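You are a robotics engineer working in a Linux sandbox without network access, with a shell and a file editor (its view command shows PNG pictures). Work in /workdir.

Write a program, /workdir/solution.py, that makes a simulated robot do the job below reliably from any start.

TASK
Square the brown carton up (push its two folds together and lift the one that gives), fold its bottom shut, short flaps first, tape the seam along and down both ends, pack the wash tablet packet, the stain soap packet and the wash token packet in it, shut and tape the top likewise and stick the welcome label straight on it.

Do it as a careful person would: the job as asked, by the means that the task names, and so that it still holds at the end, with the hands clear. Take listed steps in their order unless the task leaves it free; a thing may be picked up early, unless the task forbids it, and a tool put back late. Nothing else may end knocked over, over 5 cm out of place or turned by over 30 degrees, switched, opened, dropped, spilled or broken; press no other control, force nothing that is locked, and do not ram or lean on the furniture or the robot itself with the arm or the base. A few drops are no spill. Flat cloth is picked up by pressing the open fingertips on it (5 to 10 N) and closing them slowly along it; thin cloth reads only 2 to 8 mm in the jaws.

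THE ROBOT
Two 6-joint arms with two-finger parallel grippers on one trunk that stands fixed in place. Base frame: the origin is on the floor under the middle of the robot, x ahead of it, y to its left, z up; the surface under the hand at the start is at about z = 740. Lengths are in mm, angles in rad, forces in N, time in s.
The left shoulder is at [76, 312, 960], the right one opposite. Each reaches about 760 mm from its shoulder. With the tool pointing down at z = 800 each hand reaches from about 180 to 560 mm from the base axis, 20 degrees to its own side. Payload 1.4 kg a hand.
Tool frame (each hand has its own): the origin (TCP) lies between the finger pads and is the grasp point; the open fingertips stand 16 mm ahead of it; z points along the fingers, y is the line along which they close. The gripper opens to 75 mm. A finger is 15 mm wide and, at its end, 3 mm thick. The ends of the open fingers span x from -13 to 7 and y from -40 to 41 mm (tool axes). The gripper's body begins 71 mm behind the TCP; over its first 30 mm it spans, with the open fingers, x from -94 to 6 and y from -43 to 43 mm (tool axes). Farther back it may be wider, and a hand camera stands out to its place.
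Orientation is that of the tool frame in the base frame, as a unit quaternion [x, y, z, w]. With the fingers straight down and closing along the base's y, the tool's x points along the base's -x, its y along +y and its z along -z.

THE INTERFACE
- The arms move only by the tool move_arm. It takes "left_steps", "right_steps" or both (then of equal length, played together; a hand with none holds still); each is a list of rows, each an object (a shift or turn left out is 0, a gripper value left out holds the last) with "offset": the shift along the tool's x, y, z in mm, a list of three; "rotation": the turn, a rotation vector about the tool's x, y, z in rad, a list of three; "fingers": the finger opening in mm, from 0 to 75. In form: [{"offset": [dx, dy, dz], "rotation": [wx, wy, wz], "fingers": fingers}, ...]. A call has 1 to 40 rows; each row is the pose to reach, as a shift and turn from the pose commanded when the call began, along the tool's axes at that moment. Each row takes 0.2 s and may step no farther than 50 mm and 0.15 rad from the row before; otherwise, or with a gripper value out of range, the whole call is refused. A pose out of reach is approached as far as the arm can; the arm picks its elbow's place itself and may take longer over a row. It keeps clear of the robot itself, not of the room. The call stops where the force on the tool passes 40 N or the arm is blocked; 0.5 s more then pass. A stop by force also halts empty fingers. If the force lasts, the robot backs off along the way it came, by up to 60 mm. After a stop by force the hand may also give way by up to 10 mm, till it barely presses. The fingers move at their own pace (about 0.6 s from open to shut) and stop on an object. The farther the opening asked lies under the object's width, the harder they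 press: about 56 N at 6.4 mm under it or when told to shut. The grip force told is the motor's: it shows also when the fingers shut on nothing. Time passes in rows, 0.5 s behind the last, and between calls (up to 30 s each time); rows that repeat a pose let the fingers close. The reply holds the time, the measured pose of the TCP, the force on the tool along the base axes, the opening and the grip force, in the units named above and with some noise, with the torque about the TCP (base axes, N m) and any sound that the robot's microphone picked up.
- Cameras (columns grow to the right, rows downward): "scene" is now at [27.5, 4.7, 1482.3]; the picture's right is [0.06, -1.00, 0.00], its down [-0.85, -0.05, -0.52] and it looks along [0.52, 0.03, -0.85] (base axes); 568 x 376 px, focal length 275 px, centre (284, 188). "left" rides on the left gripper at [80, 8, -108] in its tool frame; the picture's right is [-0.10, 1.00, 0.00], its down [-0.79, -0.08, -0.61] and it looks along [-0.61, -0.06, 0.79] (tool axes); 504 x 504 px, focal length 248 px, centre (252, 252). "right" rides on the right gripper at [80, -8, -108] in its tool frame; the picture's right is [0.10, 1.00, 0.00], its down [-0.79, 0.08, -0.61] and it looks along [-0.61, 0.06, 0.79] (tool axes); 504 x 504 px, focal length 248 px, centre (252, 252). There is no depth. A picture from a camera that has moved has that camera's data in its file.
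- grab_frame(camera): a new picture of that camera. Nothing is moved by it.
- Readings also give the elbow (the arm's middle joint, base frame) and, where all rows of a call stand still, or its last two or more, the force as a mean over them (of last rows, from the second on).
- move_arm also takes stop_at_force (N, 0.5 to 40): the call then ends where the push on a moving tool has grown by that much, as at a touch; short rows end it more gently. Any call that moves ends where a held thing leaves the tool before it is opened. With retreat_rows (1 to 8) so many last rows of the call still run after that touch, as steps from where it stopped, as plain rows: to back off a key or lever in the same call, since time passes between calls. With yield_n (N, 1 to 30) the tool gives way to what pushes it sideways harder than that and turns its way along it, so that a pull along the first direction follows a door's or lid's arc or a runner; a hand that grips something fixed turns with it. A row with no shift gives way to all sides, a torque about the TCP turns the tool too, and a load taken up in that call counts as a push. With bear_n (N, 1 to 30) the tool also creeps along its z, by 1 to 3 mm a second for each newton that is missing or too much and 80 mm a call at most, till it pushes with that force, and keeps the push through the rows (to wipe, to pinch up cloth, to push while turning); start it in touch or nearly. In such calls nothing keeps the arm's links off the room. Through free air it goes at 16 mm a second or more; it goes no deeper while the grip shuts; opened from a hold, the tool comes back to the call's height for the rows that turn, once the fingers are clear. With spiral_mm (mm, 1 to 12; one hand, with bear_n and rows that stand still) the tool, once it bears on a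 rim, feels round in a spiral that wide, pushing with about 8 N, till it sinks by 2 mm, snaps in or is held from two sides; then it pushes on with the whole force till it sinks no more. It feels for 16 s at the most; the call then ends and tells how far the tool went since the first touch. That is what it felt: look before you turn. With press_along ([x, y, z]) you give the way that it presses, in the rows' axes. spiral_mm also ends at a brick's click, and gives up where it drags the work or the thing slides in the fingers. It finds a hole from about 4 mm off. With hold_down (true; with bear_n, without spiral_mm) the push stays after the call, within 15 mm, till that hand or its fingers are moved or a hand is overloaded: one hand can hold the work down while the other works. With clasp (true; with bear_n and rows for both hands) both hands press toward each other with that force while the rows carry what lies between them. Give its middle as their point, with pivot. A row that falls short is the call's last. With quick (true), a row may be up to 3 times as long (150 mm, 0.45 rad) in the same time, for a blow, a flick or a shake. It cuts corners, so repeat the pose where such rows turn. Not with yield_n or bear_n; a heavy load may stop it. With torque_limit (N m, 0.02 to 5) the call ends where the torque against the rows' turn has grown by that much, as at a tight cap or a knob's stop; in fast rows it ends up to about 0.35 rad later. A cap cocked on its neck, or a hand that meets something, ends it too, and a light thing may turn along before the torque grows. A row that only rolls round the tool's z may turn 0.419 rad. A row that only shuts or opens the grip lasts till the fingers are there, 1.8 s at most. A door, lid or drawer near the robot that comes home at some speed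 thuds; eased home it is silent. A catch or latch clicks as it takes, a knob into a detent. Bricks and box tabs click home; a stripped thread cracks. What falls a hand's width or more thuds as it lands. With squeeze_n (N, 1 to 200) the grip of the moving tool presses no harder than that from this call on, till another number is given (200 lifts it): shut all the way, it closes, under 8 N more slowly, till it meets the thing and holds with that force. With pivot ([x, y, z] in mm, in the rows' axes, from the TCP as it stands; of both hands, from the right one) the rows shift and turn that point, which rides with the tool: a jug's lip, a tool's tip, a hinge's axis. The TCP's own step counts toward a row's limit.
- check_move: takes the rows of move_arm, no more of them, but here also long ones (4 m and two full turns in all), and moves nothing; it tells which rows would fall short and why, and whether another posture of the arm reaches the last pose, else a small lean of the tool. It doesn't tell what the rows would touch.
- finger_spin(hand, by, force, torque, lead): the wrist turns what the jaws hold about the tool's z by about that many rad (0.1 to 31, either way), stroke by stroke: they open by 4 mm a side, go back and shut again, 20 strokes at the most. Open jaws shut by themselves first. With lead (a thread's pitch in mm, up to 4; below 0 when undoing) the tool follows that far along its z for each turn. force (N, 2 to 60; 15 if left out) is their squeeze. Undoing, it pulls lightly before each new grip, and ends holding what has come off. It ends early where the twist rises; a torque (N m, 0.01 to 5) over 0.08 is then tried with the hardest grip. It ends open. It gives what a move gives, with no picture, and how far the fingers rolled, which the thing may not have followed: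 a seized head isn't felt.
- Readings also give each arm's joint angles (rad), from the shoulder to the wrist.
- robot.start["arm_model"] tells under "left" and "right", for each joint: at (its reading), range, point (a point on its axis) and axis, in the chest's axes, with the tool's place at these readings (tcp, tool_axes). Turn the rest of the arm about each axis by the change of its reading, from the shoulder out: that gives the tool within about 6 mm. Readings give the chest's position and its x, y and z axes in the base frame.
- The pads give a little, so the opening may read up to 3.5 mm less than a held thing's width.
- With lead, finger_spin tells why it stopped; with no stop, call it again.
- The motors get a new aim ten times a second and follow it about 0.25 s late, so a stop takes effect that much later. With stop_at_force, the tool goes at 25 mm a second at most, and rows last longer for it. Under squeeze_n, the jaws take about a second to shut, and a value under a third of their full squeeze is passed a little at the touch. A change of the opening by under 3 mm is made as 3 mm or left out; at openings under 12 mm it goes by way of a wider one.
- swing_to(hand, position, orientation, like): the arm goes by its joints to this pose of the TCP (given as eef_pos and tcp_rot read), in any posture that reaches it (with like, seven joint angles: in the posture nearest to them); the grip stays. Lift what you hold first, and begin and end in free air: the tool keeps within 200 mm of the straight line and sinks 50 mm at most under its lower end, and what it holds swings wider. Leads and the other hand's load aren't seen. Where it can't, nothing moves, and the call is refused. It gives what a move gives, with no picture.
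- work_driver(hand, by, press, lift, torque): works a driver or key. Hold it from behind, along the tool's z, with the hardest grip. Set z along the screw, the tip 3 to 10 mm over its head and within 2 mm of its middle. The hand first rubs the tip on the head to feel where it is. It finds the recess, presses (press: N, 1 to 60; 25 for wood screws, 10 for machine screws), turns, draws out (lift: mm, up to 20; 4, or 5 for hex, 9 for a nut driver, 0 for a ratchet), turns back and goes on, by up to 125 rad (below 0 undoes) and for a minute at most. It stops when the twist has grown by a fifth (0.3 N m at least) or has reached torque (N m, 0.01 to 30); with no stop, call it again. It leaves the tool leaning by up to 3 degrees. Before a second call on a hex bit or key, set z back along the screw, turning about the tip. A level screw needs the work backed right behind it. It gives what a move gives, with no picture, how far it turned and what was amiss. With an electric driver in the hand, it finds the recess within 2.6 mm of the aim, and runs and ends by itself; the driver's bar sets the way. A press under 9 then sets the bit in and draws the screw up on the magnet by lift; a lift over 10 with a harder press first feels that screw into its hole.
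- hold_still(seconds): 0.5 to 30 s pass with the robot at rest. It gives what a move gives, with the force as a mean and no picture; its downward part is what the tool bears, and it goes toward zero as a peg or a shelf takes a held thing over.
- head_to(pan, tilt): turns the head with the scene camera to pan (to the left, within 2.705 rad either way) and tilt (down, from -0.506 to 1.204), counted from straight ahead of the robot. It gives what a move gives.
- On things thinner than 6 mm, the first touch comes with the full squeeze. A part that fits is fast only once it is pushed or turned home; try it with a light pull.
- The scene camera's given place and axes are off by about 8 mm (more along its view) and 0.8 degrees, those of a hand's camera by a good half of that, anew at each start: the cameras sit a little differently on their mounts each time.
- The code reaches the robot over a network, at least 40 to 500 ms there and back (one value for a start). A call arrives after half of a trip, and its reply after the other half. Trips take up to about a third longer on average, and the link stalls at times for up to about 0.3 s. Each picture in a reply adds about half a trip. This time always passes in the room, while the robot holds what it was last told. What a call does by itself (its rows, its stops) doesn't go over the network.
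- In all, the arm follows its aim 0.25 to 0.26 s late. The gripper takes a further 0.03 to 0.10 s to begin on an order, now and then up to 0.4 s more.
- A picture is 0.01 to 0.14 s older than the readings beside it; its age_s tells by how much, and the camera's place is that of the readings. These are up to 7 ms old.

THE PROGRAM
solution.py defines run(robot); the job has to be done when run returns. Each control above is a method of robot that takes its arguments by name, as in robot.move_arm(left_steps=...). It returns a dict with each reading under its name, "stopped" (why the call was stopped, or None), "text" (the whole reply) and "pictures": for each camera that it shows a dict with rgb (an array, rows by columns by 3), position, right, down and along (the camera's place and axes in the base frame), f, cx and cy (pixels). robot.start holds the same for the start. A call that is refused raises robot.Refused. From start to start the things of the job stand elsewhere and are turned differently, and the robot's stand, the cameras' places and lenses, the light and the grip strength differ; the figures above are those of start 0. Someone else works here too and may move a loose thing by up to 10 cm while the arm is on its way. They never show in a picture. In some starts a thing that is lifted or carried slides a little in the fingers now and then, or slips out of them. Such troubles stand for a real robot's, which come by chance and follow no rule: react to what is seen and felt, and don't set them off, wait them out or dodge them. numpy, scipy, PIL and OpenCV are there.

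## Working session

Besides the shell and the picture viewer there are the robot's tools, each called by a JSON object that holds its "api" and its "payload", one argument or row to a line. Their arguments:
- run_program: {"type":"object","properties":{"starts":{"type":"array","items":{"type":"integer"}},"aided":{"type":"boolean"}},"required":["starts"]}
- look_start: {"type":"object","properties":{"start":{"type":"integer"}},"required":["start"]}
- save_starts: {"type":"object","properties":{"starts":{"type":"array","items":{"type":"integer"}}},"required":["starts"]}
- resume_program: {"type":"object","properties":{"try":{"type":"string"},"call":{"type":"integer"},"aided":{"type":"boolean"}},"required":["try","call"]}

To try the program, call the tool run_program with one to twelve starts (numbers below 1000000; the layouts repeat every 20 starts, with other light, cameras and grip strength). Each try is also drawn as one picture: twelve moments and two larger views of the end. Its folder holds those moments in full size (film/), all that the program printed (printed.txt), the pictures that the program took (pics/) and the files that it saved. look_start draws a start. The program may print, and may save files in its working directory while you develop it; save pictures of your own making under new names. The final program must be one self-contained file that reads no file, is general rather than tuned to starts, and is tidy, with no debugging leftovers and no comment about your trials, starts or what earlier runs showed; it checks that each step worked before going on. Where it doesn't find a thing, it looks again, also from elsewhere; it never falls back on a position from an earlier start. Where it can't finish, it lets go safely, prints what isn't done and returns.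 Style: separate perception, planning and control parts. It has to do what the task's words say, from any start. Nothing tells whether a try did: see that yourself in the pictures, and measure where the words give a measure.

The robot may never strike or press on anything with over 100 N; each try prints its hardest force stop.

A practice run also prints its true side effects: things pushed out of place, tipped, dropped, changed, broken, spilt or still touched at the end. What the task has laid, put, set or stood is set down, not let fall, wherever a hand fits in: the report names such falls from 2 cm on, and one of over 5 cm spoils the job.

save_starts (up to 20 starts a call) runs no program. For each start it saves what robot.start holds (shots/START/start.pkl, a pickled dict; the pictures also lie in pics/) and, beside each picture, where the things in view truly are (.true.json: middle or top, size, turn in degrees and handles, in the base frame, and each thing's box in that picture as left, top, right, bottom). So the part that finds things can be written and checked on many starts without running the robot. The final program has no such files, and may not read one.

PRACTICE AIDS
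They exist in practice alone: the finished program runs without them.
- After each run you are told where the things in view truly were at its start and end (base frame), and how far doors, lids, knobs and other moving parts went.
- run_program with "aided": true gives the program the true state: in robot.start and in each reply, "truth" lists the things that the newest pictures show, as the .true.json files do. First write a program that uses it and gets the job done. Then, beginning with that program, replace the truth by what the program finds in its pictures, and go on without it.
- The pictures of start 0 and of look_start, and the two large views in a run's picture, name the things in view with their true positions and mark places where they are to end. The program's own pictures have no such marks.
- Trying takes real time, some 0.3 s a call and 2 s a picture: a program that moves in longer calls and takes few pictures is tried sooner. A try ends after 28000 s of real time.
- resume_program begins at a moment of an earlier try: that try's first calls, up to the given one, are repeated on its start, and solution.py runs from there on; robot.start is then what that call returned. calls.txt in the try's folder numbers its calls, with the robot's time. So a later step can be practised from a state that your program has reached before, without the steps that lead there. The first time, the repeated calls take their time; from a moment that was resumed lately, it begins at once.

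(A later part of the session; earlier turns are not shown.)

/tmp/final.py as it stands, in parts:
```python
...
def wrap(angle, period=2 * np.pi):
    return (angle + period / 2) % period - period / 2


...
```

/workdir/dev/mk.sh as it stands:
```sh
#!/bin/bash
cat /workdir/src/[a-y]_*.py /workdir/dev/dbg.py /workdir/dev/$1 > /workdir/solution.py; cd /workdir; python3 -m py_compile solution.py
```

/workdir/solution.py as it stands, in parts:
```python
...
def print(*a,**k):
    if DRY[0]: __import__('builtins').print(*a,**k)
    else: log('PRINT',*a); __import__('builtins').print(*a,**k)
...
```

```bash
cd /workdir/dev; cat > tidy.py <<'E'
"""Build the final file: concatenate, wrap long lines, normalise blank lines; the syntax tree must stay the same."""
import ast, glob, io, re, sys, textwrap, tokenize
LIM = 120
src = "".join(open(f).read().rstrip("\n") + "\n\n\n" for f in sorted(glob.glob("/workdir/src/[a-y]_*.py"))).rstrip("\n") + "\n"
src = re.sub(r"\n{4,}", "\n\n\n", src)

def norm(text):
    t = ast.parse(text)
    for n in ast.walk(t):
        if isinstance(n, (ast.Module, ast.FunctionDef, ast.ClassDef)) and ast.get_docstring(n) is not None:
            n.body[0].value.value = " ".join(n.body[0].value.value.split())
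    return ast.dump(t)

def step(text, skip):
    lines = text.split("\n")
    k = next((i for i, l in enumerate(lines) if len(l) > LIM and l not in skip), None)
    if k is None:
        return None
    line = lines[k]; ind = len(line) - len(line.lstrip())
    toks = list(tokenize.generate_tokens(io.StringIO(text).readline))
    for t in toks:
        if t.type == tokenize.STRING and t.string.startswith('"""') and t.start[0] <= k + 1 <= t.end[0]:
            ind = t.start[1]; body = t.string[3:-3]
            paras = [" ".join(p.split()) for p in re.split(r"\n\s*\n", body)]
            if len(paras) == 1:
                m = re.match(r"(.*?\.) ([A-Z].*)", paras[0])
                if m and ind + 3 + len(m[1]) <= LIM:
                    paras = [m[1], m[2]]
            out = []
            for j, p in enumerate(paras):
                out += textwrap.wrap(('"""' if j == 0 else "") + p, LIM, initial_indent=" " * ind, subsequent_indent=" " * ind) + [""]
            out[-1] = " " * ind + '"""'
            lines[t.start[0] - 1:t.end[0]] = out
            return "\n".join(lines)
        if t.type == tokenize.COMMENT and t.start[0] == k + 1 and t.start[1] > ind:
            code = line[:t.start[1]].rstrip()
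            if len(code) + 2 + len(t.string) <= LIM:
                lines[k] = code + "  " + t.string
            else:
                c = t.string[2:]
                lines[k:k + 1] = [" " * ind + "# " + c, code]
            return "\n".join(lines)
    stack, cands, prev, top = [], [], None, []
    for t in toks:
        if t.start[0] > k + 1:
            break
        if t.type in (tokenize.NL, tokenize.NEWLINE, tokenize.INDENT, tokenize.DEDENT, tokenize.COMMENT):
            continue
        if t.start[0] == k + 1 and prev is not None and prev.end[0] == k + 1 and t.start[1] > prev.end[1]:
            kind = (0 if t.string == "for" else 0.3 if prev.string == "," else 0.5 if t.string in ("if", "else", "or", "and")
                    else 1.0 if t.string in ("<", ">", "<=", ">=", "==") else 1.2 if t.string in "+-&|" and prev.type != tokenize.OP or t.string in ("+", "-") and prev.string in ")]"
                    else 2.0 if t.string in ("@", "*", "/", "%") and (prev.type != tokenize.OP or prev.string in ")]") else None)
            if prev.string in ("lambda", "return", "in", "if", "else", "and", "or", "not", "for"):
                kind = None
            if kind is not None and stack:
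                o = stack[-1]
                olines = lines[o.start[0] - 1]
                col = o.start[1] + 1 if olines[o.start[1] + 1:].split("#")[0].strip() else ind
                between = text.split("\n")[k][o.start[1] if o.start[0] == k + 1 else 0:t.start[1]]
                if re.search(r"(lambda|for) [\w, ]*$", between):
                    kind = None
                if kind is not None:
                    cands.append((len(stack), kind, prev.end[1], t.start[1], col))
            elif kind is not None and prev.string != ",":
                top.append((kind, prev.end[1], t.start[1]))
        if t.string in "([{" and t.type == tokenize.OP:
            stack.append(t)
        elif t.string in ")]}" and t.type == tokenize.OP:
            stack.pop()
        prev = t
    best = None
    for depth, kind, a, b, col in cands:
        rest = col + len(line) - b
        if a <= LIM and col < b - 4:
            cost = 1.6 * depth + kind + (6 if rest > LIM else 0) + (LIM - a) / 70 + (0.8 if len(line) - b < 8 else 0)
            if best is None or cost < best[0]:
                best = (cost, a, b, col, None)
    m = re.match(r"\s*(return |if |elif |while |[\w., \[\]]+? [-+|&]?= )", line)
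    if m and not stack:
        for kind, a, b in top:
            col = m.end() + 1 + (4 if m[1] == "if " else 0)
            if m.end() < a < LIM and col + len(line) - b + 1 <= LIM:
                cost = 1.9 + kind + (LIM - a) / 70
                if best is None or cost < best[0]:
                    best = (cost, a, b, col, m.end())
    if best is None:
        skip.add(line); return text
    _, a, b, col, paren = best
    if paren is not None:
        tail = line[b:]
        tail = tail[:-1] + "):" if tail.endswith(":") else tail + ")"
        lines[k:k + 1] = [line[:paren] + "(" + line[paren:a], " " * col + tail]
    else:
        moved = [o.start[1] + 1 for o in stack if o.start[0] == k + 1 and o.start[1] >= b]
        j = k + 1
        while moved and j < len(lines) and len(lines[j]) - len(lines[j].lstrip()) >= min(moved):
            lines[j] = " " * (len(lines[j]) - len(lines[j].lstrip()) + col - b) + lines[j].lstrip(); j += 1
        lines[k:k + 1] = [line[:a], " " * col + line[b:]]
    return "\n".join(lines)

text, skip = src, set()
for _ in range(600):
    new = step(text, skip)
    if new is None:
        break
    text = new
assert norm(text) == norm(src)
open(sys.argv[1] if len(sys.argv) > 1 else "/workdir/solution.py", "w").write(text)
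print(len(text.split("\n")), "lines;", "left long:", *skip, sep="\n" if skip else " ")
E
time python3 tidy.py /tmp/final.py; cat ../src/[a-y]_*.py > /tmp/raw.py; diff /tmp/raw.py /tmp/final.py | grep '^>' | grep -v '^> *$' | cut -c3- | head -330
```

```text
from scipy import ndimage, optimize
    def clear_of(self, blocks, least=3.0):
        """Drop the ways on which the hand, but for its fingertips, meets blocks that go with the work."""
        body = self.hand[(self.hand[:, 2] < -10) & (self.hand[:, 2] > -200)]
        keep = clearance(carry_balls(self.paths, body), blocks).min(1) > least
        self.paths, self.cost = self.paths[keep], self.cost[keep]
        return self
GROUND = Block(shift(0, 0, -50), (2000, 2000, 100))
    def update(self, thing, views):
        """Fit one thing to the views. False if they do not show it."""
    def glance(self, thing, arms):
        return self.update(thing, self.views)
            if self.glance(thing, arms if where is watch_pose else []):
                if self.glance(thing, [arm]):
        for _ in range(5):
                self.drag_packet(packet)
    def drag_packet(self, packet):
        control.follow({arm: dragging(arm, path[1:-1], 4)}, 10)
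        control.follow({arm: np.r_[dabs(arm, path[1:-1], 7), path[-1:]]}, 14)Traceback (most recent call last):
  File "/workdir/dev/tidy.py", line 107, in <module>
    assert norm(text) == norm(src)
           ~~~~^^^^^^
  File "/workdir/dev/tidy.py", line 8, in norm
    t = ast.parse(text)
    return compile(source, filename, mode, flags,
                   _feature_version=feature_version, optimize=optimize)
  File "<unknown>", line 1857
    arm.camera = (nominal.camera = inv(nominal.pose(self.told[arm]))
                  ^^^^^^^^^^^^^^
SyntaxError: cannot assign to attribute here. Maybe you meant '==' instead of '='?

real	0m5.081s
user	0m4.780s
sys	0m0.288s
```

```bash
cd /workdir/dev; rm -f /tmp/final.py; sed -i 's/|\[\\w., \\\[\\\]\]+? \[-+|&\]?= )", line)/|(?:[\\w., \\[\\]]+? [-+|\&]?= )+)", line)/' tidy.py; grep -n 'm = re.match(r"\\s' tidy.py; python3 tidy.py /tmp/final.py; diff /tmp/raw.py /tmp/final.py | grep '^>' | grep -v '^> *$' | cut -c3- | head -330
```

```text
78:    m = re.match(r"\s*(return |if |elif |while |(?:[\w., \[\]]+? [-+|&]?= )+)", line)
3100 lines; left long:
    """How far (rad) a posture is from the joints' stops, from stretching the elbow and from folding the hand to the
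    arm.
    """
    level, back, thick = [-45, -42, -32, -27, -20, -5, 16], [-98, -98, -68, -58, -45, -28, -7], [36, 34, 28, 25,
                                                                                                 20, 10, 3]
        bend = np.arccos(np.clip((out ** 2 + up ** 2 - UPPER_ARM ** 2 - FOREARM ** 2) / (2 * UPPER_ARM * FOREARM), -1,
                                 1))
        camera = [(x, 8 * self.side, z, r)
                  for x, z, r in ((84, -120, 22), (56, -112, 14), (32, -104, 14), (10, -100, 14))]
                               carry_balls(links[3], wrist), carry_balls(links[2], forearm),
                               carry_balls(links[1], upper)], -2)
            flap = wall @ shift(0, 0, up * hinge) @ turn(EX, up * np.resize(angles, 4)[i]) @ shift(0, 0, up
                                                                                                   * (FLAP / 2 + 0.7))
                Block(shift(55, 300, 925), (100, 100, 160), "shoulder"),
                Block(shift(55, -300, 925), (100, 100, 160), "shoulder")]
            return shift(0, 0,
                         BOARD + SHORT / 2 * np.sin(self.shape[0] if corner is None else corner)) @ turn(EX, -np.pi / 2)
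        return carton_blocks(pose @ self.middle(shape[0]), shape[0], shape[1:],
                             np.pi / 2 * (self.stance == "on bottom"))
TABLETS, SOAP, TOKENS = PACKETS = [Packet("wash tablet packet", "blue", (88, 54, 36)),
                                   Packet("stain soap packet", "green", (84, 50, 30)),
LEAFLET = Thing("leaflet", TABLE, ["white"], [Block(turn(EY, 29.5 * DEG) @ shift(2, 0, 152), (4, 420, 304))],
                period=2 * np.pi)
        found = cv2.remap(np.asarray(image, np.float32), uv[..., 0], uv[..., 1], cv2.INTER_LINEAR,
                          borderMode=cv2.BORDER_REPLICATE)
        seen &= ~(((balls ** 2).sum(1) - depth ** 2 < self.hiding[:, 3] ** 2) & (depth > 0) & (depth
                                                                                               < reach[:, None])).any(1)
            rgb = np.mean([view.sample(view.rgb, (self.pixels + k * along)[:, None] + steps) for k in (-1.5, 0, 1.5)],
                          0)
            self.at = np.arange(-reach,
                                reach + 1) + peak * (after - before) / (2 * np.maximum(2 * here - before - after, 1e-6))
    x is expected within `spread` of zero. Returns x, its information matrix and the share of the outline that was
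    found.
    arm.base, arm.zero, arm.camera = (arm.base @ twist(errors[:6]), arm.zero
                                      + errors[6:12], arm.camera @ twist(errors[12:]))
        lever = np.hypot(np.linalg.norm(np.cross(between, unit(a)), axis=1),
                         np.linalg.norm(np.cross(between, unit(b)), axis=1))
    "blue in the carton": ((1.6, -1.3, -1.4), (3.2, 0, -0.25)),
    "green in the carton": ((1.6, -1.5, 0.1), (3.2, -0.3, 1.4)),
    for pixels in patches(mask & known,
                          2 + int(scale * (20 if thing is GUN else 6 if isinstance(thing, Packet) else 0)))[:4]:
        tried = [overlaid(view, thing, patch, known, yaw, (thing.level + top) / 2)
                 for yaw in np.arange(0, thing.period - 1e-3, 7.5 * DEG)]
    """Fit a thing's outline to the views, from a pose nearby.
    Returns a mark up to 2, the pose and the change of shape.
    """
    x, _, share = fit_outline(views, lambda x: (thing.outline(slid(pose, x), x[3:]), cameras),
                              np.r_[8, 8, 0.12, thing.doubt],
    """A thing's pose as a hand's camera sees it from close by, or None.
    Its height is left free to take up the hand's own error.
    """
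    x, _, share = fit_outline([view], lambda x: (blocks, [view.pose @ twist(x)]), [6, 6, 6, 0.015, 0.015, 0.015],
                              tries=200)
    """The grip on a thing that may have slid or turned between the pads, from the scene camera's view and the hand's
    own.
    """
    """Pose, change of shape and mark of a thing, which is sought by its colours and where it was last; None if not
    seen.
    """
        if overlap > max(0.3, rough[0][0] - 0.12) and not any(np.less(gap_between(pose, g), (12, 0.15)).all()
                                                              for g in guesses):
    mark, pose, change = max(fits, key=lambda fit: fit[0] + 0.1 * (last is not None and fit is fits[0]),
                             default=(0, 0, 0))
    """The flat carton's pose with x toward the fold that gives: its top layer is slit a short wall's width from the
    other.
    """
        points = carry(pose, [((SHORT - LONG) / 2 + dx, y, 9) for dx in range(-14, 15, 2)
                              for y in (-110, -90, -70, 70, 90, 110)])
    rough, _, _ = fit_outline(hand_views, lambda y: model(together(y), len(hand_views)), [8, 0.015, 0.015, 5, 5],
                              rounds=2, tries=100)
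    x, _, _ = fit_outline(hand_views + [scene_view], lambda x: model(x, None), spread, together(rough), rounds=4,
                          tries=30)
    """Shape and pose of the lying carton after a try at opening it.
    If it has hardly opened, it is as flat as it was.
    """
    """Whether both short flaps lie level, bright against the dark gap between them. `middle` has its y away from the
    camera.
    """
    return all(brightness(end * np.array([50, 58, 66])) - brightness(end * np.array([8, 14, 20])) > 0.25
               for end in (1, -1))
    return all(colour_share(views, carry(middle, [(x, y, LONG_HINGE + 2) for x in np.linspace(-95, 95, 20)]), ["tape"])
               > 0.8 for y in (-8, 8))
        self.unseen = [Block(shift(600, 0, 780), (800, 1400, 80)),
                       Block(shift(800, 100, 870), (460, 700, 280))] + self.sides(-480, 460)
        return things + self.unseen + [b.grown(self.body_room) for b in ROBOT_BLOCKS] + ([] if "table" in without
                                                                                         else [TABLE_BLOCK])
            found.append(base @ turn((np.cos(way), np.sin(way), 0),
                                     tilt) @ turn(EZ, np.arange(rolls) * 2 * np.pi / rolls))
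    """The paths (ways x poses, in the frame of the work) by which a hand can do its part in a step, each with a cost.
    """
        return np.concatenate([self.arm.balls(q, self.hand), self.arm.balls(q, self.bare) + [0, 0, 0, 42]],
                              1).reshape(-1, 4)
        """Mark and number of the best way, with clearance taken into account; ways that can't beat a mark are skipped.
        """
        """What some ways, given by their postures, lose for want of room.
        The robot also checks the posture that it is told.
        """
        gap = np.minimum(clearance(balls, blocks, other),
                         (balls[..., 2] - balls[..., 3])[..., stout].min(-1) - TABLE + 4).min(1)
        for some in np.array_split(hopeful,
                                   1 + len(hopeful) * move.paths[..., 0, 0].size // 100000) if len(hopeful) else []:
        aim = np.clip(start + (goal - start) * rng.random() + rng.normal(size=6) * (0.25 + n / 800)
                      - [0, 0.15, 0.1, 0, 0, 0],
    q = np.random.default_rng(1).uniform([-0.3, -0.6, 0.9, -1.0, 0.6, -1.8], [1.3, 1.0, 2.4, 1.35, 2.55, 1.8],
                                         (6000, 6))
    return (shift(x, arm.side * np.asarray(y), z) @ turn(EY, -np.asarray(pitch) * DEG)
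            @ turn(EX, -arm.side * np.asarray(lean) * DEG)
    """Take a packet from straight above, high up, so that the fingers will find room beside the others in the carton.
    """
    """Press on a packet that is too far to grip, near its trailing edge so that it does not tip, and draw it along a
    route.
    """
    """Both hands press on the flat or shut carton, far apart, and slide it along a route; one pair of moves for each
    pair of spots.
    """
                               (np.abs(pitch - 5) + lean)[:, 0] / 200
                               + (170 - np.linalg.norm(spots[0] - spots[1]) / 2) / 100)
    """The angles (rad) between the walls through which the carton is taken; it springs back from the last to about
    square.
    """
    """The hands touch the table beside the carton; then the left one bars one fold, and the right one takes the other
    round.
    """
    rising = LONG - half + apart + np.r_[SHORT,
                                         SHORT * np.cos(a) + 3 * np.sin(a)], np.r_[0, (SHORT + 2) * np.sin(a) - 2]
    return [Move(arm, hovering(reaching(arm, x, y, z, lean, pitch)), cost).within(ACROSS)
            for arm, (y, z) in zip(arms, (barring, rising))]
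    hands = flap @ turn(EX, np.pi / 2
                        - np.maximum(slope * DEG - TIPPING, 0)) @ turn(EY, tilt * DEG) @ DOWN @ turn(EZ, roll * DEG)
        return Move(arm, self.paths(arm, 90 - toward, tilt, toward),
                    0.75 + (np.abs(tilt - 50) + np.abs(toward))[:, 0] / 300, OPEN, room=10)
    edges = [route @ ACROSS @ shift(0, arm.side * (LONG + BOARD) / 2, ON_FLAPS + SHORT_HINGE + FLAP - 10)
             for arm in arms]
    return [Move(arm, hovering(edge @ grips, 55, 55), 0.5 * (1 - np.cos(tilt[:, 0] * DEG)), 40)
            for arm, edge in zip(arms, edges)]
    return [Move(arm, reaching(arm, -42 + pitch / 2, LONG / 2 - inset, SHORT_HINGE + z, 0, pitch), pitch[:, 0] / 20,
                 60).within(ACROSS)
    grips = shift(x, side * (SHORT + BOARD) / 2,
                  LONG_HINGE + FLAP - 10) @ turn(EY, tilt * DEG) @ DOWN @ turn(EZ, roll * DEG)
    """With the seam pointing away from the robot: one hand bends its long flap deep in, the other backs the far wall.
    """
    push = Move(arm, reaching(arm, 0, half + y, LONG_HINGE + z, lean + more, pitch, 90),
                (np.abs(pitch - 15) + more)[:, 0] / 100)
STROKE = np.array([[-END - 25, 22, 92], [-END, -START_DEPTH, 95], [-END, 0, 90], [-100, 12, 88], [-40, 12, 62],
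                   [50, 12, 46], [112, 12, 40],
                   # along, up, slope of the handle
                   [END + 9, -16, 38], [END, -CUT_DEPTH, 38], [END, -CUT_DEPTH, 54], [END + 30, -38, 54]])
    stroke, over_top, down_end = (Move(right, LANE @ gun_in_lane(*np.transpose(places))[None] @ grip, 0.0, 22,
                                       carry_balls(inv(grip), GUN.hull()))
    beside = Move(left, reaching(left, 0, 60, top + np.array([40, 0]), lean, pitch),
                  (np.abs(pitch - 15) + lean - 40)[:, 0] / 200,
    behind = Move(left, reaching(left, x, y, top + np.array([40, 0]), lean, pitch, roll),
                  (y / 2 + pitch + lean + np.abs(roll) / 5)[:, 0] / 150,
BITE, DROOP = 16.0, 14.0  # how much of the label goes between the fingers, and by how many degrees the rest hangs down
    """The tool in the label's frame: it points along the label, down at a slope (degrees), with one finger over the
    other.
    """
    """Get the jaws round the end of the label that hangs over its feeder, lift that end until it lies along them, and
    draw it off.
    """
LABEL_SPOTS = np.array([turn(EZ, end) @ shift(0, side * 33, LONG_HINGE + 2) @ inv(ACROSS) for end in (0, np.pi)
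                        for side in (1, -1)])
    """Set the label's free end down and swing the hand round that end until all of it lies; then draw the finger from
    under it.
    """
    y, z = LABEL.size[1] / 2 - free * np.cos(angle) - [0, 0, 0, 1, 2, 3, 36], free * np.sin(angle) + [30, 2, 2, 3,
                                                                                                      4, 5, 18]
    """The places on the table where the steps are best done, chosen by reach and by the room between the other things.
    """
            self.lengthwise[stance] = self.choose(box, np.arange(-45, -4, 5), [m.within(box.middle()) for m in moves],
                                                  flat_pose(390, 30, 0, -0.3))
        self.flat = self.choose(carton, [-90, -80, -100, -70, -110],
                                squaring_moves(arms) + [tipping_move(arms[0], tube, tipping)],
        self.flipping = self.choose(shut, [0, -10, 10], [flip.holding_move(arm) for arm in arms],
                                    moved_to(HERE, place(self.lengthwise["on flaps"])))
        self.taken += [carry_balls(spot, bounds(thing).balls(40))] + [move.balls(move.path(spot, self.fixed))
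                                                                      for move in moves]
    cost = (-crowding(clearance(carry_balls(spots, hull.balls(40)), blocks, taken), 30)
            + np.abs(wrap(yaw_of(spots) - yaw_of(near), np.pi)) / 3
    """Mark and pose of that place for the label, on a carton with its middle at a pose, where both hands have the most
    room.
    """
        return (ease if ease <= HOPELESS
                else min(ease, pinning.best(spot, blocks, letting_go(arms[1], spot @ laying.paths[way]), HOPELESS)[0]))
        anywhere = Move(arm, carton.middle() @ LABEL_SPOTS[:, None, None] @ laying.paths, laying.cost, 12,
                        room=laying.room)
            ease, spot = carton_spot(carton, [yaw], [anywhere], scene.poses[carton], scene.table, blocks,
                                     peeling.balls(label @ peeling.paths[way]))
                room = min(label_spot(arms, box, roll, blocks)[0]
                           for box in spot @ turn(EZ, np.array([-0.1, 0.1])) @ carton.middle())
    x, y, yaw = (column[:, 0]
                 for column in grid(np.arange(220, 520, 25), np.arange(-600, -200, 25), np.arange(-165, 166, 15)))
    spots = spots[(inside(scene.table, carry(spots, GUN.hull()[:, :3])).min(1)
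                   > 15) & (wielding_move(arm).ease(spots)[1][:, 0] > 0)]
    gaps = np.minimum(clearance(carry_balls(spots, GUN.hull()), others, taken),
                      10 + clearance(carry_balls(midway, GUN.hull()), others).min(1))
    """The nearest place where a packet is out of the way and easy to take from above; None if it cannot be carried to
    any.
    """
    x, y, yaw = (column[:, 0]
                 for column in grid(np.arange(200, 560, 20), np.arange(140, 600, 20), np.arange(-75, 91, 15)))
    """The straight way along which a packet that cannot be gripped is best drawn to where it can, or at least nearer.
    """
            arm.camera = nominal.camera = (inv(nominal.pose(self.told[arm]))
                                           @ told_pose(robot.start["pictures"][arm.name]))
            self.halted = (self.reply["stopped"]
                           or next(("%s: %s" % item for item in self.reply.items() if "out of reach" in item[0]), None))
            rows = in_rows({arm: np.r_[self.aim(arm)[None], np.reshape(path, (-1, 4, 4))]
                            for arm, path in paths.items()}, step, spin)
            # empty fingers that brush card can seem to lose it
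            paths = {arm: poses[done:] for arm, poses in rows.items()}
                self.note(self.robot.swing_to(hand=arm.name, position=place(T).tolist(),
                                              like=np.insert(q, 2, 0).tolist(),
        hand = arm.hand_balls() if opening is None else np.r_[arm.hand_balls(max(opening, arm.width)),
                                                              finger_balls(min(opening, arm.width))]
                return self.follow({arm: arm.pose(np.concatenate(postures))}, step, 0.13 * step / 40,
                                   None if opening is None else {arm: opening})
        """Take up the sag and friction of the joints, so that the hands reach the given poses, unless they rest on
        something.
        """
    """Leads the tape gun's roller round the carton.
    The roller's touches correct the lane, and the tape's sounds are counted.
    """
        self.control.follow({self.arm: self.roller.command(self.pose(goal[0], goal[2], slope),
                                                           self.lane[:3, :3] @ force)}, 6)
            if not any(self.update(thing, [first] + [v for v in [overview] + views if v is not first])
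                       for first in [overview] + views):
            better = find(views, rolled, scene.table, behind, None if last is None
                          else shift(0, 0, rolled.level - thing.level) @ last)
        moved = [thing for thing in PACKETS + [GUN] if thing in scene.poses
                 and gone(view, thing, scene.poses[thing], scene.outlines([thing]))]
        # the jaws centre it
        arm.holding, arm.grip = thing, moved_to(meant, [reached[0, 3], meant[1, 3], reached[2, 3]])
            if np.less(gap_between(pose, goal), (45, 0.2)).all() and self.mark(squaring_moves(self.arms), pose,
                                                                               carton) > 0:
        """Push the two folds together, lift the one that gives, and take it far enough over that the tube stays open.
        """
        marked = [[(self.mark([move], HERE, self.carton), move) for move in (kind(arm) for kind in kinds)]
                  for arm in self.arms]
                control.follow({arm: shift(0, 0, np.array([0, 40])) @ shift(0, arm.side * 30, 0) @ path[some[-1]]
                                for arm, path in paths.items()}, 10)
            return self.mark([move(self.scene.poses[carton], *way)], HERE, carton) - gap_between(way[1],
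                                                                                                 station)[0] / 300
        goals = shift(np.linspace(0, -min(station[0, 3] - 315, inside(self.scene.table, place(station)) - 50), 3), 0,
                      0) @ station
        self.bring(self.stations.crosswise[self.carton.stance], crosswise_moves(self.arms, self.carton.stance),
                   facing_right)
        """Fold both short flaps in and pinch them against their walls, so that they spring back no higher than level.
        """
        paths = self.approach(carton, lambda pose: self.ways(short_flap_moves(self.arms),
                                                             facing_right(pose) @ carton.middle(), carton), 60)
        paths = self.approach(carton, lambda pose: self.ways(long_flap_moves(arm), facing_ahead(pose) @ carton.middle(),
                                                             carton))
                            arm.other: arm.other.pressing(back[1],
                                                          (backing + 1.2 * force * np.cos(angle)) * outward - EZ)}, 7)
        carton.shape[flap] = long_flap_fold(self.eyes.views, carton, self.scene.poses[carton], flap,
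                                            self.scene.outlines([carton]))
            spot = parking_spot(self.left, packet, self.scene, self.stations,
                                functools.partial(self.carrying_mark, self.left, packet))
            self.control.travel(arm, self.ways([packing_move(arm, packet)], facing_right(self.scene.poses[carton])
                                               @ carton.middle(), carton)[arm][0], 0)
        path = self.approach(packet, lambda pose: self.ways([picking_move(arm, packet)], pose, packet),
                             packet.opening)[arm]
        path = self.approach(carton, lambda pose: self.ways([packing_move(arm, packet)],
                                                            facing_right(pose) @ carton.middle(), carton), None)[arm]
        path = self.approach(packet,
                             lambda pose: self.ways([dragging_move(arm, packet,
                                                                   dragging_route(arm, packet, self.scene))], HERE,
                                                    packet))[arm]
            self.carry_low(arm, GUN, regrip_spot(arm, scene, self.stations.taken,
                                                 functools.partial(self.carrying_mark, arm, GUN)))
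        path = self.approach(carton, lambda pose: self.ways([astride], facing_ahead(pose) @ carton.middle(), carton),
                             OPEN)[arm]
        """Lay one strip up the far end, along the seam and down the near end, and cut it.
        Returns whether it sounded right.
        """
        points = carry(self.scene.poses[LABEL],
                       [(x, y, 0) for x in np.linspace(-30, 30, 7) for y in np.linspace(-20, 50, 8)])
        path = self.approach(carton, lambda pose: self.ways([laying_move(right, roll)], self.label_spot(pose, roll),
                                                            carton), None)[right]
        """Get the hands off the work and put down what they hold, but for the peeled label.
        Returns what they have lost.
        """
                if self.carton.shape[[2, 4]].min() > 45 * DEG and not seam_taped(self.eyes.views,
                                                                                 pose @ self.carton.middle()):
```

```bash
cd /workdir/src; cp -r /workdir/src /workdir/src_bak_1200; awk 'length>120 {print substr(FILENAME,1,1) FNR "|" $0}' [a-y]_*.py
```

```text
b17|    """How far (rad) a posture is from the joints' stops, from stretching the elbow and from folding the hand to the arm."""
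b30|    level, back, thick = [-45, -42, -32, -27, -20, -5, 16], [-98, -98, -68, -58, -45, -28, -7], [36, 34, 28, 25, 20, 10, 3]
b73|        bend = np.arccos(np.clip((out ** 2 + up ** 2 - UPPER_ARM ** 2 - FOREARM ** 2) / (2 * UPPER_ARM * FOREARM), -1, 1))
b111|        camera = [(x, 8 * self.side, z, r) for x, z, r in ((84, -120, 22), (56, -112, 14), (32, -104, 14), (10, -100, 14))]
b121|                               carry_balls(links[3], wrist), carry_balls(links[2], forearm), carry_balls(links[1], upper)], -2)
c27|            flap = wall @ shift(0, 0, up * hinge) @ turn(EX, up * np.resize(angles, 4)[i]) @ shift(0, 0, up * (FLAP / 2 + 0.7))
c33|                Block(shift(55, 300, 925), (100, 100, 160), "shoulder"), Block(shift(55, -300, 925), (100, 100, 160), "shoulder")]
c83|            return shift(0, 0, BOARD + SHORT / 2 * np.sin(self.shape[0] if corner is None else corner)) @ turn(EX, -np.pi / 2)
c90|        return carton_blocks(pose @ self.middle(shape[0]), shape[0], shape[1:], np.pi / 2 * (self.stance == "on bottom"))
c129|TABLETS, SOAP, TOKENS = PACKETS = [Packet("wash tablet packet", "blue", (88, 54, 36)), Packet("stain soap packet", "green", (84, 50, 30)),
c131|LEAFLET = Thing("leaflet", TABLE, ["white"], [Block(turn(EY, 29.5 * DEG) @ shift(2, 0, 152), (4, 420, 304))], period=2 * np.pi)
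d62|        found = cv2.remap(np.asarray(image, np.float32), uv[..., 0], uv[..., 1], cv2.INTER_LINEAR, borderMode=cv2.BORDER_REPLICATE)
d73|        seen &= ~(((balls ** 2).sum(1) - depth ** 2 < self.hiding[:, 3] ** 2) & (depth > 0) & (depth < reach[:, None])).any(1)
d128|            rgb = np.mean([view.sample(view.rgb, (self.pixels + k * along)[:, None] + steps) for k in (-1.5, 0, 1.5)], 0)
d132|            self.at = np.arange(-reach, reach + 1) + peak * (after - before) / (2 * np.maximum(2 * here - before - after, 1e-6))
d149|    x is expected within `spread` of zero. Returns x, its information matrix and the share of the outline that was found.
e16|    arm.base, arm.zero, arm.camera = arm.base @ twist(errors[:6]), arm.zero + errors[6:12], arm.camera @ twist(errors[12:])
e60|        lever = np.hypot(np.linalg.norm(np.cross(between, unit(a)), axis=1), np.linalg.norm(np.cross(between, unit(b)), axis=1))
f10|    "blue in the carton": ((1.6, -1.3, -1.4), (3.2, 0, -0.25)), "green in the carton": ((1.6, -1.5, 0.1), (3.2, -0.3, 1.4)),
f107|    for pixels in patches(mask & known, 2 + int(scale * (20 if thing is GUN else 6 if isinstance(thing, Packet) else 0)))[:4]:
f113|        tried = [overlaid(view, thing, patch, known, yaw, (thing.level + top) / 2) for yaw in np.arange(0, thing.period - 1e-3, 7.5 * DEG)]
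f125|    """Fit a thing's outline to the views, from a pose nearby. Returns a mark up to 2, the pose and the change of shape."""
f127|    x, _, share = fit_outline(views, lambda x: (thing.outline(slid(pose, x), x[3:]), cameras), np.r_[8, 8, 0.12, thing.doubt],
f138|    """A thing's pose as a hand's camera sees it from close by, or None. Its height is left free to take up the hand's own error."""
f148|    x, _, share = fit_outline([view], lambda x: (blocks, [view.pose @ twist(x)]), [6, 6, 6, 0.015, 0.015, 0.015], tries=200)
f153|    """The grip on a thing that may have slid or turned between the pads, from the scene camera's view and the hand's own."""
f169|    """Pose, change of shape and mark of a thing, which is sought by its colours and where it was last; None if not seen."""
f183|        if overlap > max(0.3, rough[0][0] - 0.12) and not any(np.less(gap_between(pose, g), (12, 0.15)).all() for g in guesses):
f189|    mark, pose, change = max(fits, key=lambda fit: fit[0] + 0.1 * (last is not None and fit is fits[0]), default=(0, 0, 0))
f194|    """The flat carton's pose with x toward the fold that gives: its top layer is slit a short wall's width from the other."""
f196|        points = carry(pose, [((SHORT - LONG) / 2 + dx, y, 9) for dx in range(-14, 15, 2) for y in (-110, -90, -70, 70, 90, 110)])
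f221|    rough, _, _ = fit_outline(hand_views, lambda y: model(together(y), len(hand_views)), [8, 0.015, 0.015, 5, 5], rounds=2, tries=100)
f223|    x, _, _ = fit_outline(hand_views + [scene_view], lambda x: model(x, None), spread, together(rough), rounds=4, tries=30)
g29|    """Shape and pose of the lying carton after a try at opening it. If it has hardly opened, it is as flat as it was."""
g46|    """Whether both short flaps lie level, bright against the dark gap between them. `middle` has its y away from the camera."""
g51|    return all(brightness(end * np.array([50, 58, 66])) - brightness(end * np.array([8, 14, 20])) > 0.25 for end in (1, -1))
g67|    return all(colour_share(views, carry(middle, [(x, y, LONG_HINGE + 2) for x in np.linspace(-95, 95, 20)]), ["tape"]) > 0.8 for y in (-8, 8))
h16|        self.unseen = [Block(shift(600, 0, 780), (800, 1400, 80)), Block(shift(800, 100, 870), (460, 700, 280))] + self.sides(-480, 460)
h26|        return things + self.unseen + [b.grown(self.body_room) for b in ROBOT_BLOCKS] + ([] if "table" in without else [TABLE_BLOCK])
h60|            found.append(base @ turn((np.cos(way), np.sin(way), 0), tilt) @ turn(EZ, np.arange(rolls) * 2 * np.pi / rolls))
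h66|    """The paths (ways x poses, in the frame of the work) by which a hand can do its part in a step, each with a cost."""
h89|        return np.concatenate([self.arm.balls(q, self.hand), self.arm.balls(q, self.bare) + [0, 0, 0, 42]], 1).reshape(-1, 4)
h98|        """Mark and number of the best way, with clearance taken into account; ways that can't beat a mark are skipped."""
h110|        """What some ways, given by their postures, lose for want of room. The robot also checks the posture that it is told."""
h115|        gap = np.minimum(clearance(balls, blocks, other), (balls[..., 2] - balls[..., 3])[..., stout].min(-1) - TABLE + 4).min(1)
h145|        for some in np.array_split(hopeful, 1 + len(hopeful) * move.paths[..., 0, 0].size // 100000) if len(hopeful) else []:
h196|        aim = np.clip(start + (goal - start) * rng.random() + rng.normal(size=6) * (0.25 + n / 800) - [0, 0.15, 0.1, 0, 0, 0],
h239|    q = np.random.default_rng(1).uniform([-0.3, -0.6, 0.9, -1.0, 0.6, -1.8], [1.3, 1.0, 2.4, 1.35, 2.55, 1.8], (6000, 6))
i21|    return (shift(x, arm.side * np.asarray(y), z) @ turn(EY, -np.asarray(pitch) * DEG) @ turn(EX, -arm.side * np.asarray(lean) * DEG)
i54|    """Take a packet from straight above, high up, so that the fingers will find room beside the others in the carton."""
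i81|    """Press on a packet that is too far to grip, near its trailing edge so that it does not tip, and draw it along a route."""
i90|    """Both hands press on the flat or shut carton, far apart, and slide it along a route; one pair of moves for each pair of spots."""
i102|                               (np.abs(pitch - 5) + lean)[:, 0] / 200 + (170 - np.linalg.norm(spots[0] - spots[1]) / 2) / 100)
i108|    """The angles (rad) between the walls through which the carton is taken; it springs back from the last to about square."""
i114|    """The hands touch the table beside the carton; then the left one bars one fold, and the right one takes the other round."""
i120|    rising = LONG - half + apart + np.r_[SHORT, SHORT * np.cos(a) + 3 * np.sin(a)], np.r_[0, (SHORT + 2) * np.sin(a) - 2]
i121|    return [Move(arm, hovering(reaching(arm, x, y, z, lean, pitch)), cost).within(ACROSS) for arm, (y, z) in zip(arms, (barring, rising))]
i143|    hands = flap @ turn(EX, np.pi / 2 - np.maximum(slope * DEG - TIPPING, 0)) @ turn(EY, tilt * DEG) @ DOWN @ turn(EZ, roll * DEG)
i184|        return Move(arm, self.paths(arm, 90 - toward, tilt, toward), 0.75 + (np.abs(tilt - 50) + np.abs(toward))[:, 0] / 300, OPEN, room=10)
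i191|    edges = [route @ ACROSS @ shift(0, arm.side * (LONG + BOARD) / 2, ON_FLAPS + SHORT_HINGE + FLAP - 10) for arm in arms]
i192|    return [Move(arm, hovering(edge @ grips, 55, 55), 0.5 * (1 - np.cos(tilt[:, 0] * DEG)), 40) for arm, edge in zip(arms, edges)]
i199|    return [Move(arm, reaching(arm, -42 + pitch / 2, LONG / 2 - inset, SHORT_HINGE + z, 0, pitch), pitch[:, 0] / 20, 60).within(ACROSS)
i206|    grips = shift(x, side * (SHORT + BOARD) / 2, LONG_HINGE + FLAP - 10) @ turn(EY, tilt * DEG) @ DOWN @ turn(EZ, roll * DEG)
i212|    """With the seam pointing away from the robot: one hand bends its long flap deep in, the other backs the far wall."""
i216|    push = Move(arm, reaching(arm, 0, half + y, LONG_HINGE + z, lean + more, pitch, 90), (np.abs(pitch - 15) + more)[:, 0] / 100)
i227|STROKE = np.array([[-END - 25, 22, 92], [-END, -START_DEPTH, 95], [-END, 0, 90], [-100, 12, 88], [-40, 12, 62], [50, 12, 46], [112, 12, 40],
i228|                   [END + 9, -16, 38], [END, -CUT_DEPTH, 38], [END, -CUT_DEPTH, 54], [END + 30, -38, 54]])    # along, up, slope of the handle
i250|    stroke, over_top, down_end = (Move(right, LANE @ gun_in_lane(*np.transpose(places))[None] @ grip, 0.0, 22, carry_balls(inv(grip), GUN.hull()))
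i255|    beside = Move(left, reaching(left, 0, 60, top + np.array([40, 0]), lean, pitch), (np.abs(pitch - 15) + lean - 40)[:, 0] / 200,
i258|    behind = Move(left, reaching(left, x, y, top + np.array([40, 0]), lean, pitch, roll), (y / 2 + pitch + lean + np.abs(roll) / 5)[:, 0] / 150,
i263|BITE, DROOP = 16.0, 14.0        # how much of the label goes between the fingers, and by how many degrees the rest hangs down
i269|    """The tool in the label's frame: it points along the label, down at a slope (degrees), with one finger over the other."""
i274|    """Get the jaws round the end of the label that hangs over its feeder, lift that end until it lies along them, and draw it off."""
i284|LABEL_SPOTS = np.array([turn(EZ, end) @ shift(0, side * 33, LONG_HINGE + 2) @ inv(ACROSS) for end in (0, np.pi) for side in (1, -1)])
i288|    """Set the label's free end down and swing the hand round that end until all of it lies; then draw the finger from under it."""
i291|    y, z = LABEL.size[1] / 2 - free * np.cos(angle) - [0, 0, 0, 1, 2, 3, 36], free * np.sin(angle) + [30, 2, 2, 3, 4, 5, 18]
j2|    """The places on the table where the steps are best done, chosen by reach and by the room between the other things."""
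j12|            self.lengthwise[stance] = self.choose(box, np.arange(-45, -4, 5), [m.within(box.middle()) for m in moves], flat_pose(390, 30, 0, -0.3))
j19|        self.flat = self.choose(carton, [-90, -80, -100, -70, -110], squaring_moves(arms) + [tipping_move(arms[0], tube, tipping)],
j23|        self.flipping = self.choose(shut, [0, -10, 10], [flip.holding_move(arm) for arm in arms], moved_to(HERE, place(self.lengthwise["on flaps"])))
j34|        self.taken += [carry_balls(spot, bounds(thing).balls(40))] + [move.balls(move.path(spot, self.fixed)) for move in moves]
j48|    cost = (-crowding(clearance(carry_balls(spots, hull.balls(40)), blocks, taken), 30) + np.abs(wrap(yaw_of(spots) - yaw_of(near), np.pi)) / 3
j55|    """Mark and pose of that place for the label, on a carton with its middle at a pose, where both hands have the most room."""
j60|        return ease if ease <= HOPELESS else min(ease, pinning.best(spot, blocks, letting_go(arms[1], spot @ laying.paths[way]), HOPELESS)[0])
j72|        anywhere = Move(arm, carton.middle() @ LABEL_SPOTS[:, None, None] @ laying.paths, laying.cost, 12, room=laying.room)
j74|            ease, spot = carton_spot(carton, [yaw], [anywhere], scene.poses[carton], scene.table, blocks, peeling.balls(label @ peeling.paths[way]))
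j77|                room = min(label_spot(arms, box, roll, blocks)[0] for box in spot @ turn(EZ, np.array([-0.1, 0.1])) @ carton.middle())
j88|    x, y, yaw = (column[:, 0] for column in grid(np.arange(220, 520, 25), np.arange(-600, -200, 25), np.arange(-165, 166, 15)))
j90|    spots = spots[(inside(scene.table, carry(spots, GUN.hull()[:, :3])).min(1) > 15) & (wielding_move(arm).ease(spots)[1][:, 0] > 0)]
j93|    gaps = np.minimum(clearance(carry_balls(spots, GUN.hull()), others, taken), 10 + clearance(carry_balls(midway, GUN.hull()), others).min(1))
j103|    """The nearest place where a packet is out of the way and easy to take from above; None if it cannot be carried to any."""
j105|    x, y, yaw = (column[:, 0] for column in grid(np.arange(200, 560, 20), np.arange(140, 600, 20), np.arange(-75, 91, 15)))
j119|    """The straight way along which a packet that cannot be gripped is best drawn to where it can, or at least nearer."""
m34|            arm.camera = nominal.camera = inv(nominal.pose(self.told[arm])) @ told_pose(robot.start["pictures"][arm.name])
m87|            self.halted = self.reply["stopped"] or next(("%s: %s" % item for item in self.reply.items() if "out of reach" in item[0]), None)
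m101|            rows = in_rows({arm: np.r_[self.aim(arm)[None], np.reshape(path, (-1, 4, 4))] for arm, path in paths.items()}, step, spin)
m107|            paths = {arm: poses[done:] for arm, poses in rows.items()}      # empty fingers that brush card can seem to lose it
m134|                self.note(self.robot.swing_to(hand=arm.name, position=place(T).tolist(), like=np.insert(q, 2, 0).tolist(),
m143|        hand = arm.hand_balls() if opening is None else np.r_[arm.hand_balls(max(opening, arm.width)), finger_balls(min(opening, arm.width))]
m149|                return self.follow({arm: arm.pose(np.concatenate(postures))}, step, 0.13 * step / 40, None if opening is None else {arm: opening})
m159|        """Take up the sag and friction of the joints, so that the hands reach the given poses, unless they rest on something."""
n2|    """Leads the tape gun's roller round the carton. The roller's touches correct the lane, and the tape's sounds are counted."""
n23|        self.control.follow({self.arm: self.roller.command(self.pose(goal[0], goal[2], slope), self.lane[:3, :3] @ force)}, 6)
p46|            if not any(self.update(thing, [first] + [v for v in [overview] + views if v is not first]) for first in [overview] + views):
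p67|            better = find(views, rolled, scene.table, behind, None if last is None else shift(0, 0, rolled.level - thing.level) @ last)
p109|        moved = [thing for thing in PACKETS + [GUN] if thing in scene.poses and gone(view, thing, scene.poses[thing], scene.outlines([thing]))]
r62|        arm.holding, arm.grip = thing, moved_to(meant, [reached[0, 3], meant[1, 3], reached[2, 3]])     # the jaws centre it
s30|            if np.less(gap_between(pose, goal), (45, 0.2)).all() and self.mark(squaring_moves(self.arms), pose, carton) > 0:
s46|        """Push the two folds together, lift the one that gives, and take it far enough over that the tube stays open."""
s108|        marked = [[(self.mark([move], HERE, self.carton), move) for move in (kind(arm) for kind in kinds)] for arm in self.arms]
s138|                control.follow({arm: shift(0, 0, np.array([0, 40])) @ shift(0, arm.side * 30, 0) @ path[some[-1]] for arm, path in paths.items()}, 10)
s172|            return self.mark([move(self.scene.poses[carton], *way)], HERE, carton) - gap_between(way[1], station)[0] / 300
s174|        goals = shift(np.linspace(0, -min(station[0, 3] - 315, inside(self.scene.table, place(station)) - 50), 3), 0, 0) @ station
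s243|        self.bring(self.stations.crosswise[self.carton.stance], crosswise_moves(self.arms, self.carton.stance), facing_right)
s291|        """Fold both short flaps in and pinch them against their walls, so that they spring back no higher than level."""
s293|        paths = self.approach(carton, lambda pose: self.ways(short_flap_moves(self.arms), facing_right(pose) @ carton.middle(), carton), 60)
s318|        paths = self.approach(carton, lambda pose: self.ways(long_flap_moves(arm), facing_ahead(pose) @ carton.middle(), carton))
s333|                            arm.other: arm.other.pressing(back[1], (backing + 1.2 * force * np.cos(angle)) * outward - EZ)}, 7)
s347|        carton.shape[flap] = long_flap_fold(self.eyes.views, carton, self.scene.poses[carton], flap, self.scene.outlines([carton]))
t11|            spot = parking_spot(self.left, packet, self.scene, self.stations, functools.partial(self.carrying_mark, self.left, packet))
t28|            self.control.travel(arm, self.ways([packing_move(arm, packet)], facing_right(self.scene.poses[carton]) @ carton.middle(), carton)[arm][0], 0)
t38|        path = self.approach(packet, lambda pose: self.ways([picking_move(arm, packet)], pose, packet), packet.opening)[arm]
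t41|        path = self.approach(carton, lambda pose: self.ways([packing_move(arm, packet)], facing_right(pose) @ carton.middle(), carton), None)[arm]
t55|        path = self.approach(packet, lambda pose: self.ways([dragging_move(arm, packet, dragging_route(arm, packet, self.scene))], HERE, packet))[arm]
u26|            self.carry_low(arm, GUN, regrip_spot(arm, scene, self.stations.taken, functools.partial(self.carrying_mark, arm, GUN)))
u46|        path = self.approach(carton, lambda pose: self.ways([astride], facing_ahead(pose) @ carton.middle(), carton), OPEN)[arm]
u76|        """Lay one strip up the far end, along the seam and down the near end, and cut it. Returns whether it sounded right."""
v57|        points = carry(self.scene.poses[LABEL], [(x, y, 0) for x in np.linspace(-30, 30, 7) for y in np.linspace(-20, 50, 8)])
v63|        path = self.approach(carton, lambda pose: self.ways([laying_move(right, roll)], self.label_spot(pose, roll), carton), None)[right]
w34|        """Get the hands off the work and put down what they hold, but for the peeled label. Returns what they have lost."""
w60|                if self.carton.shape[[2, 4]].min() > 45 * DEG and not seam_taped(self.eyes.views, pose @ self.carton.middle()):
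```

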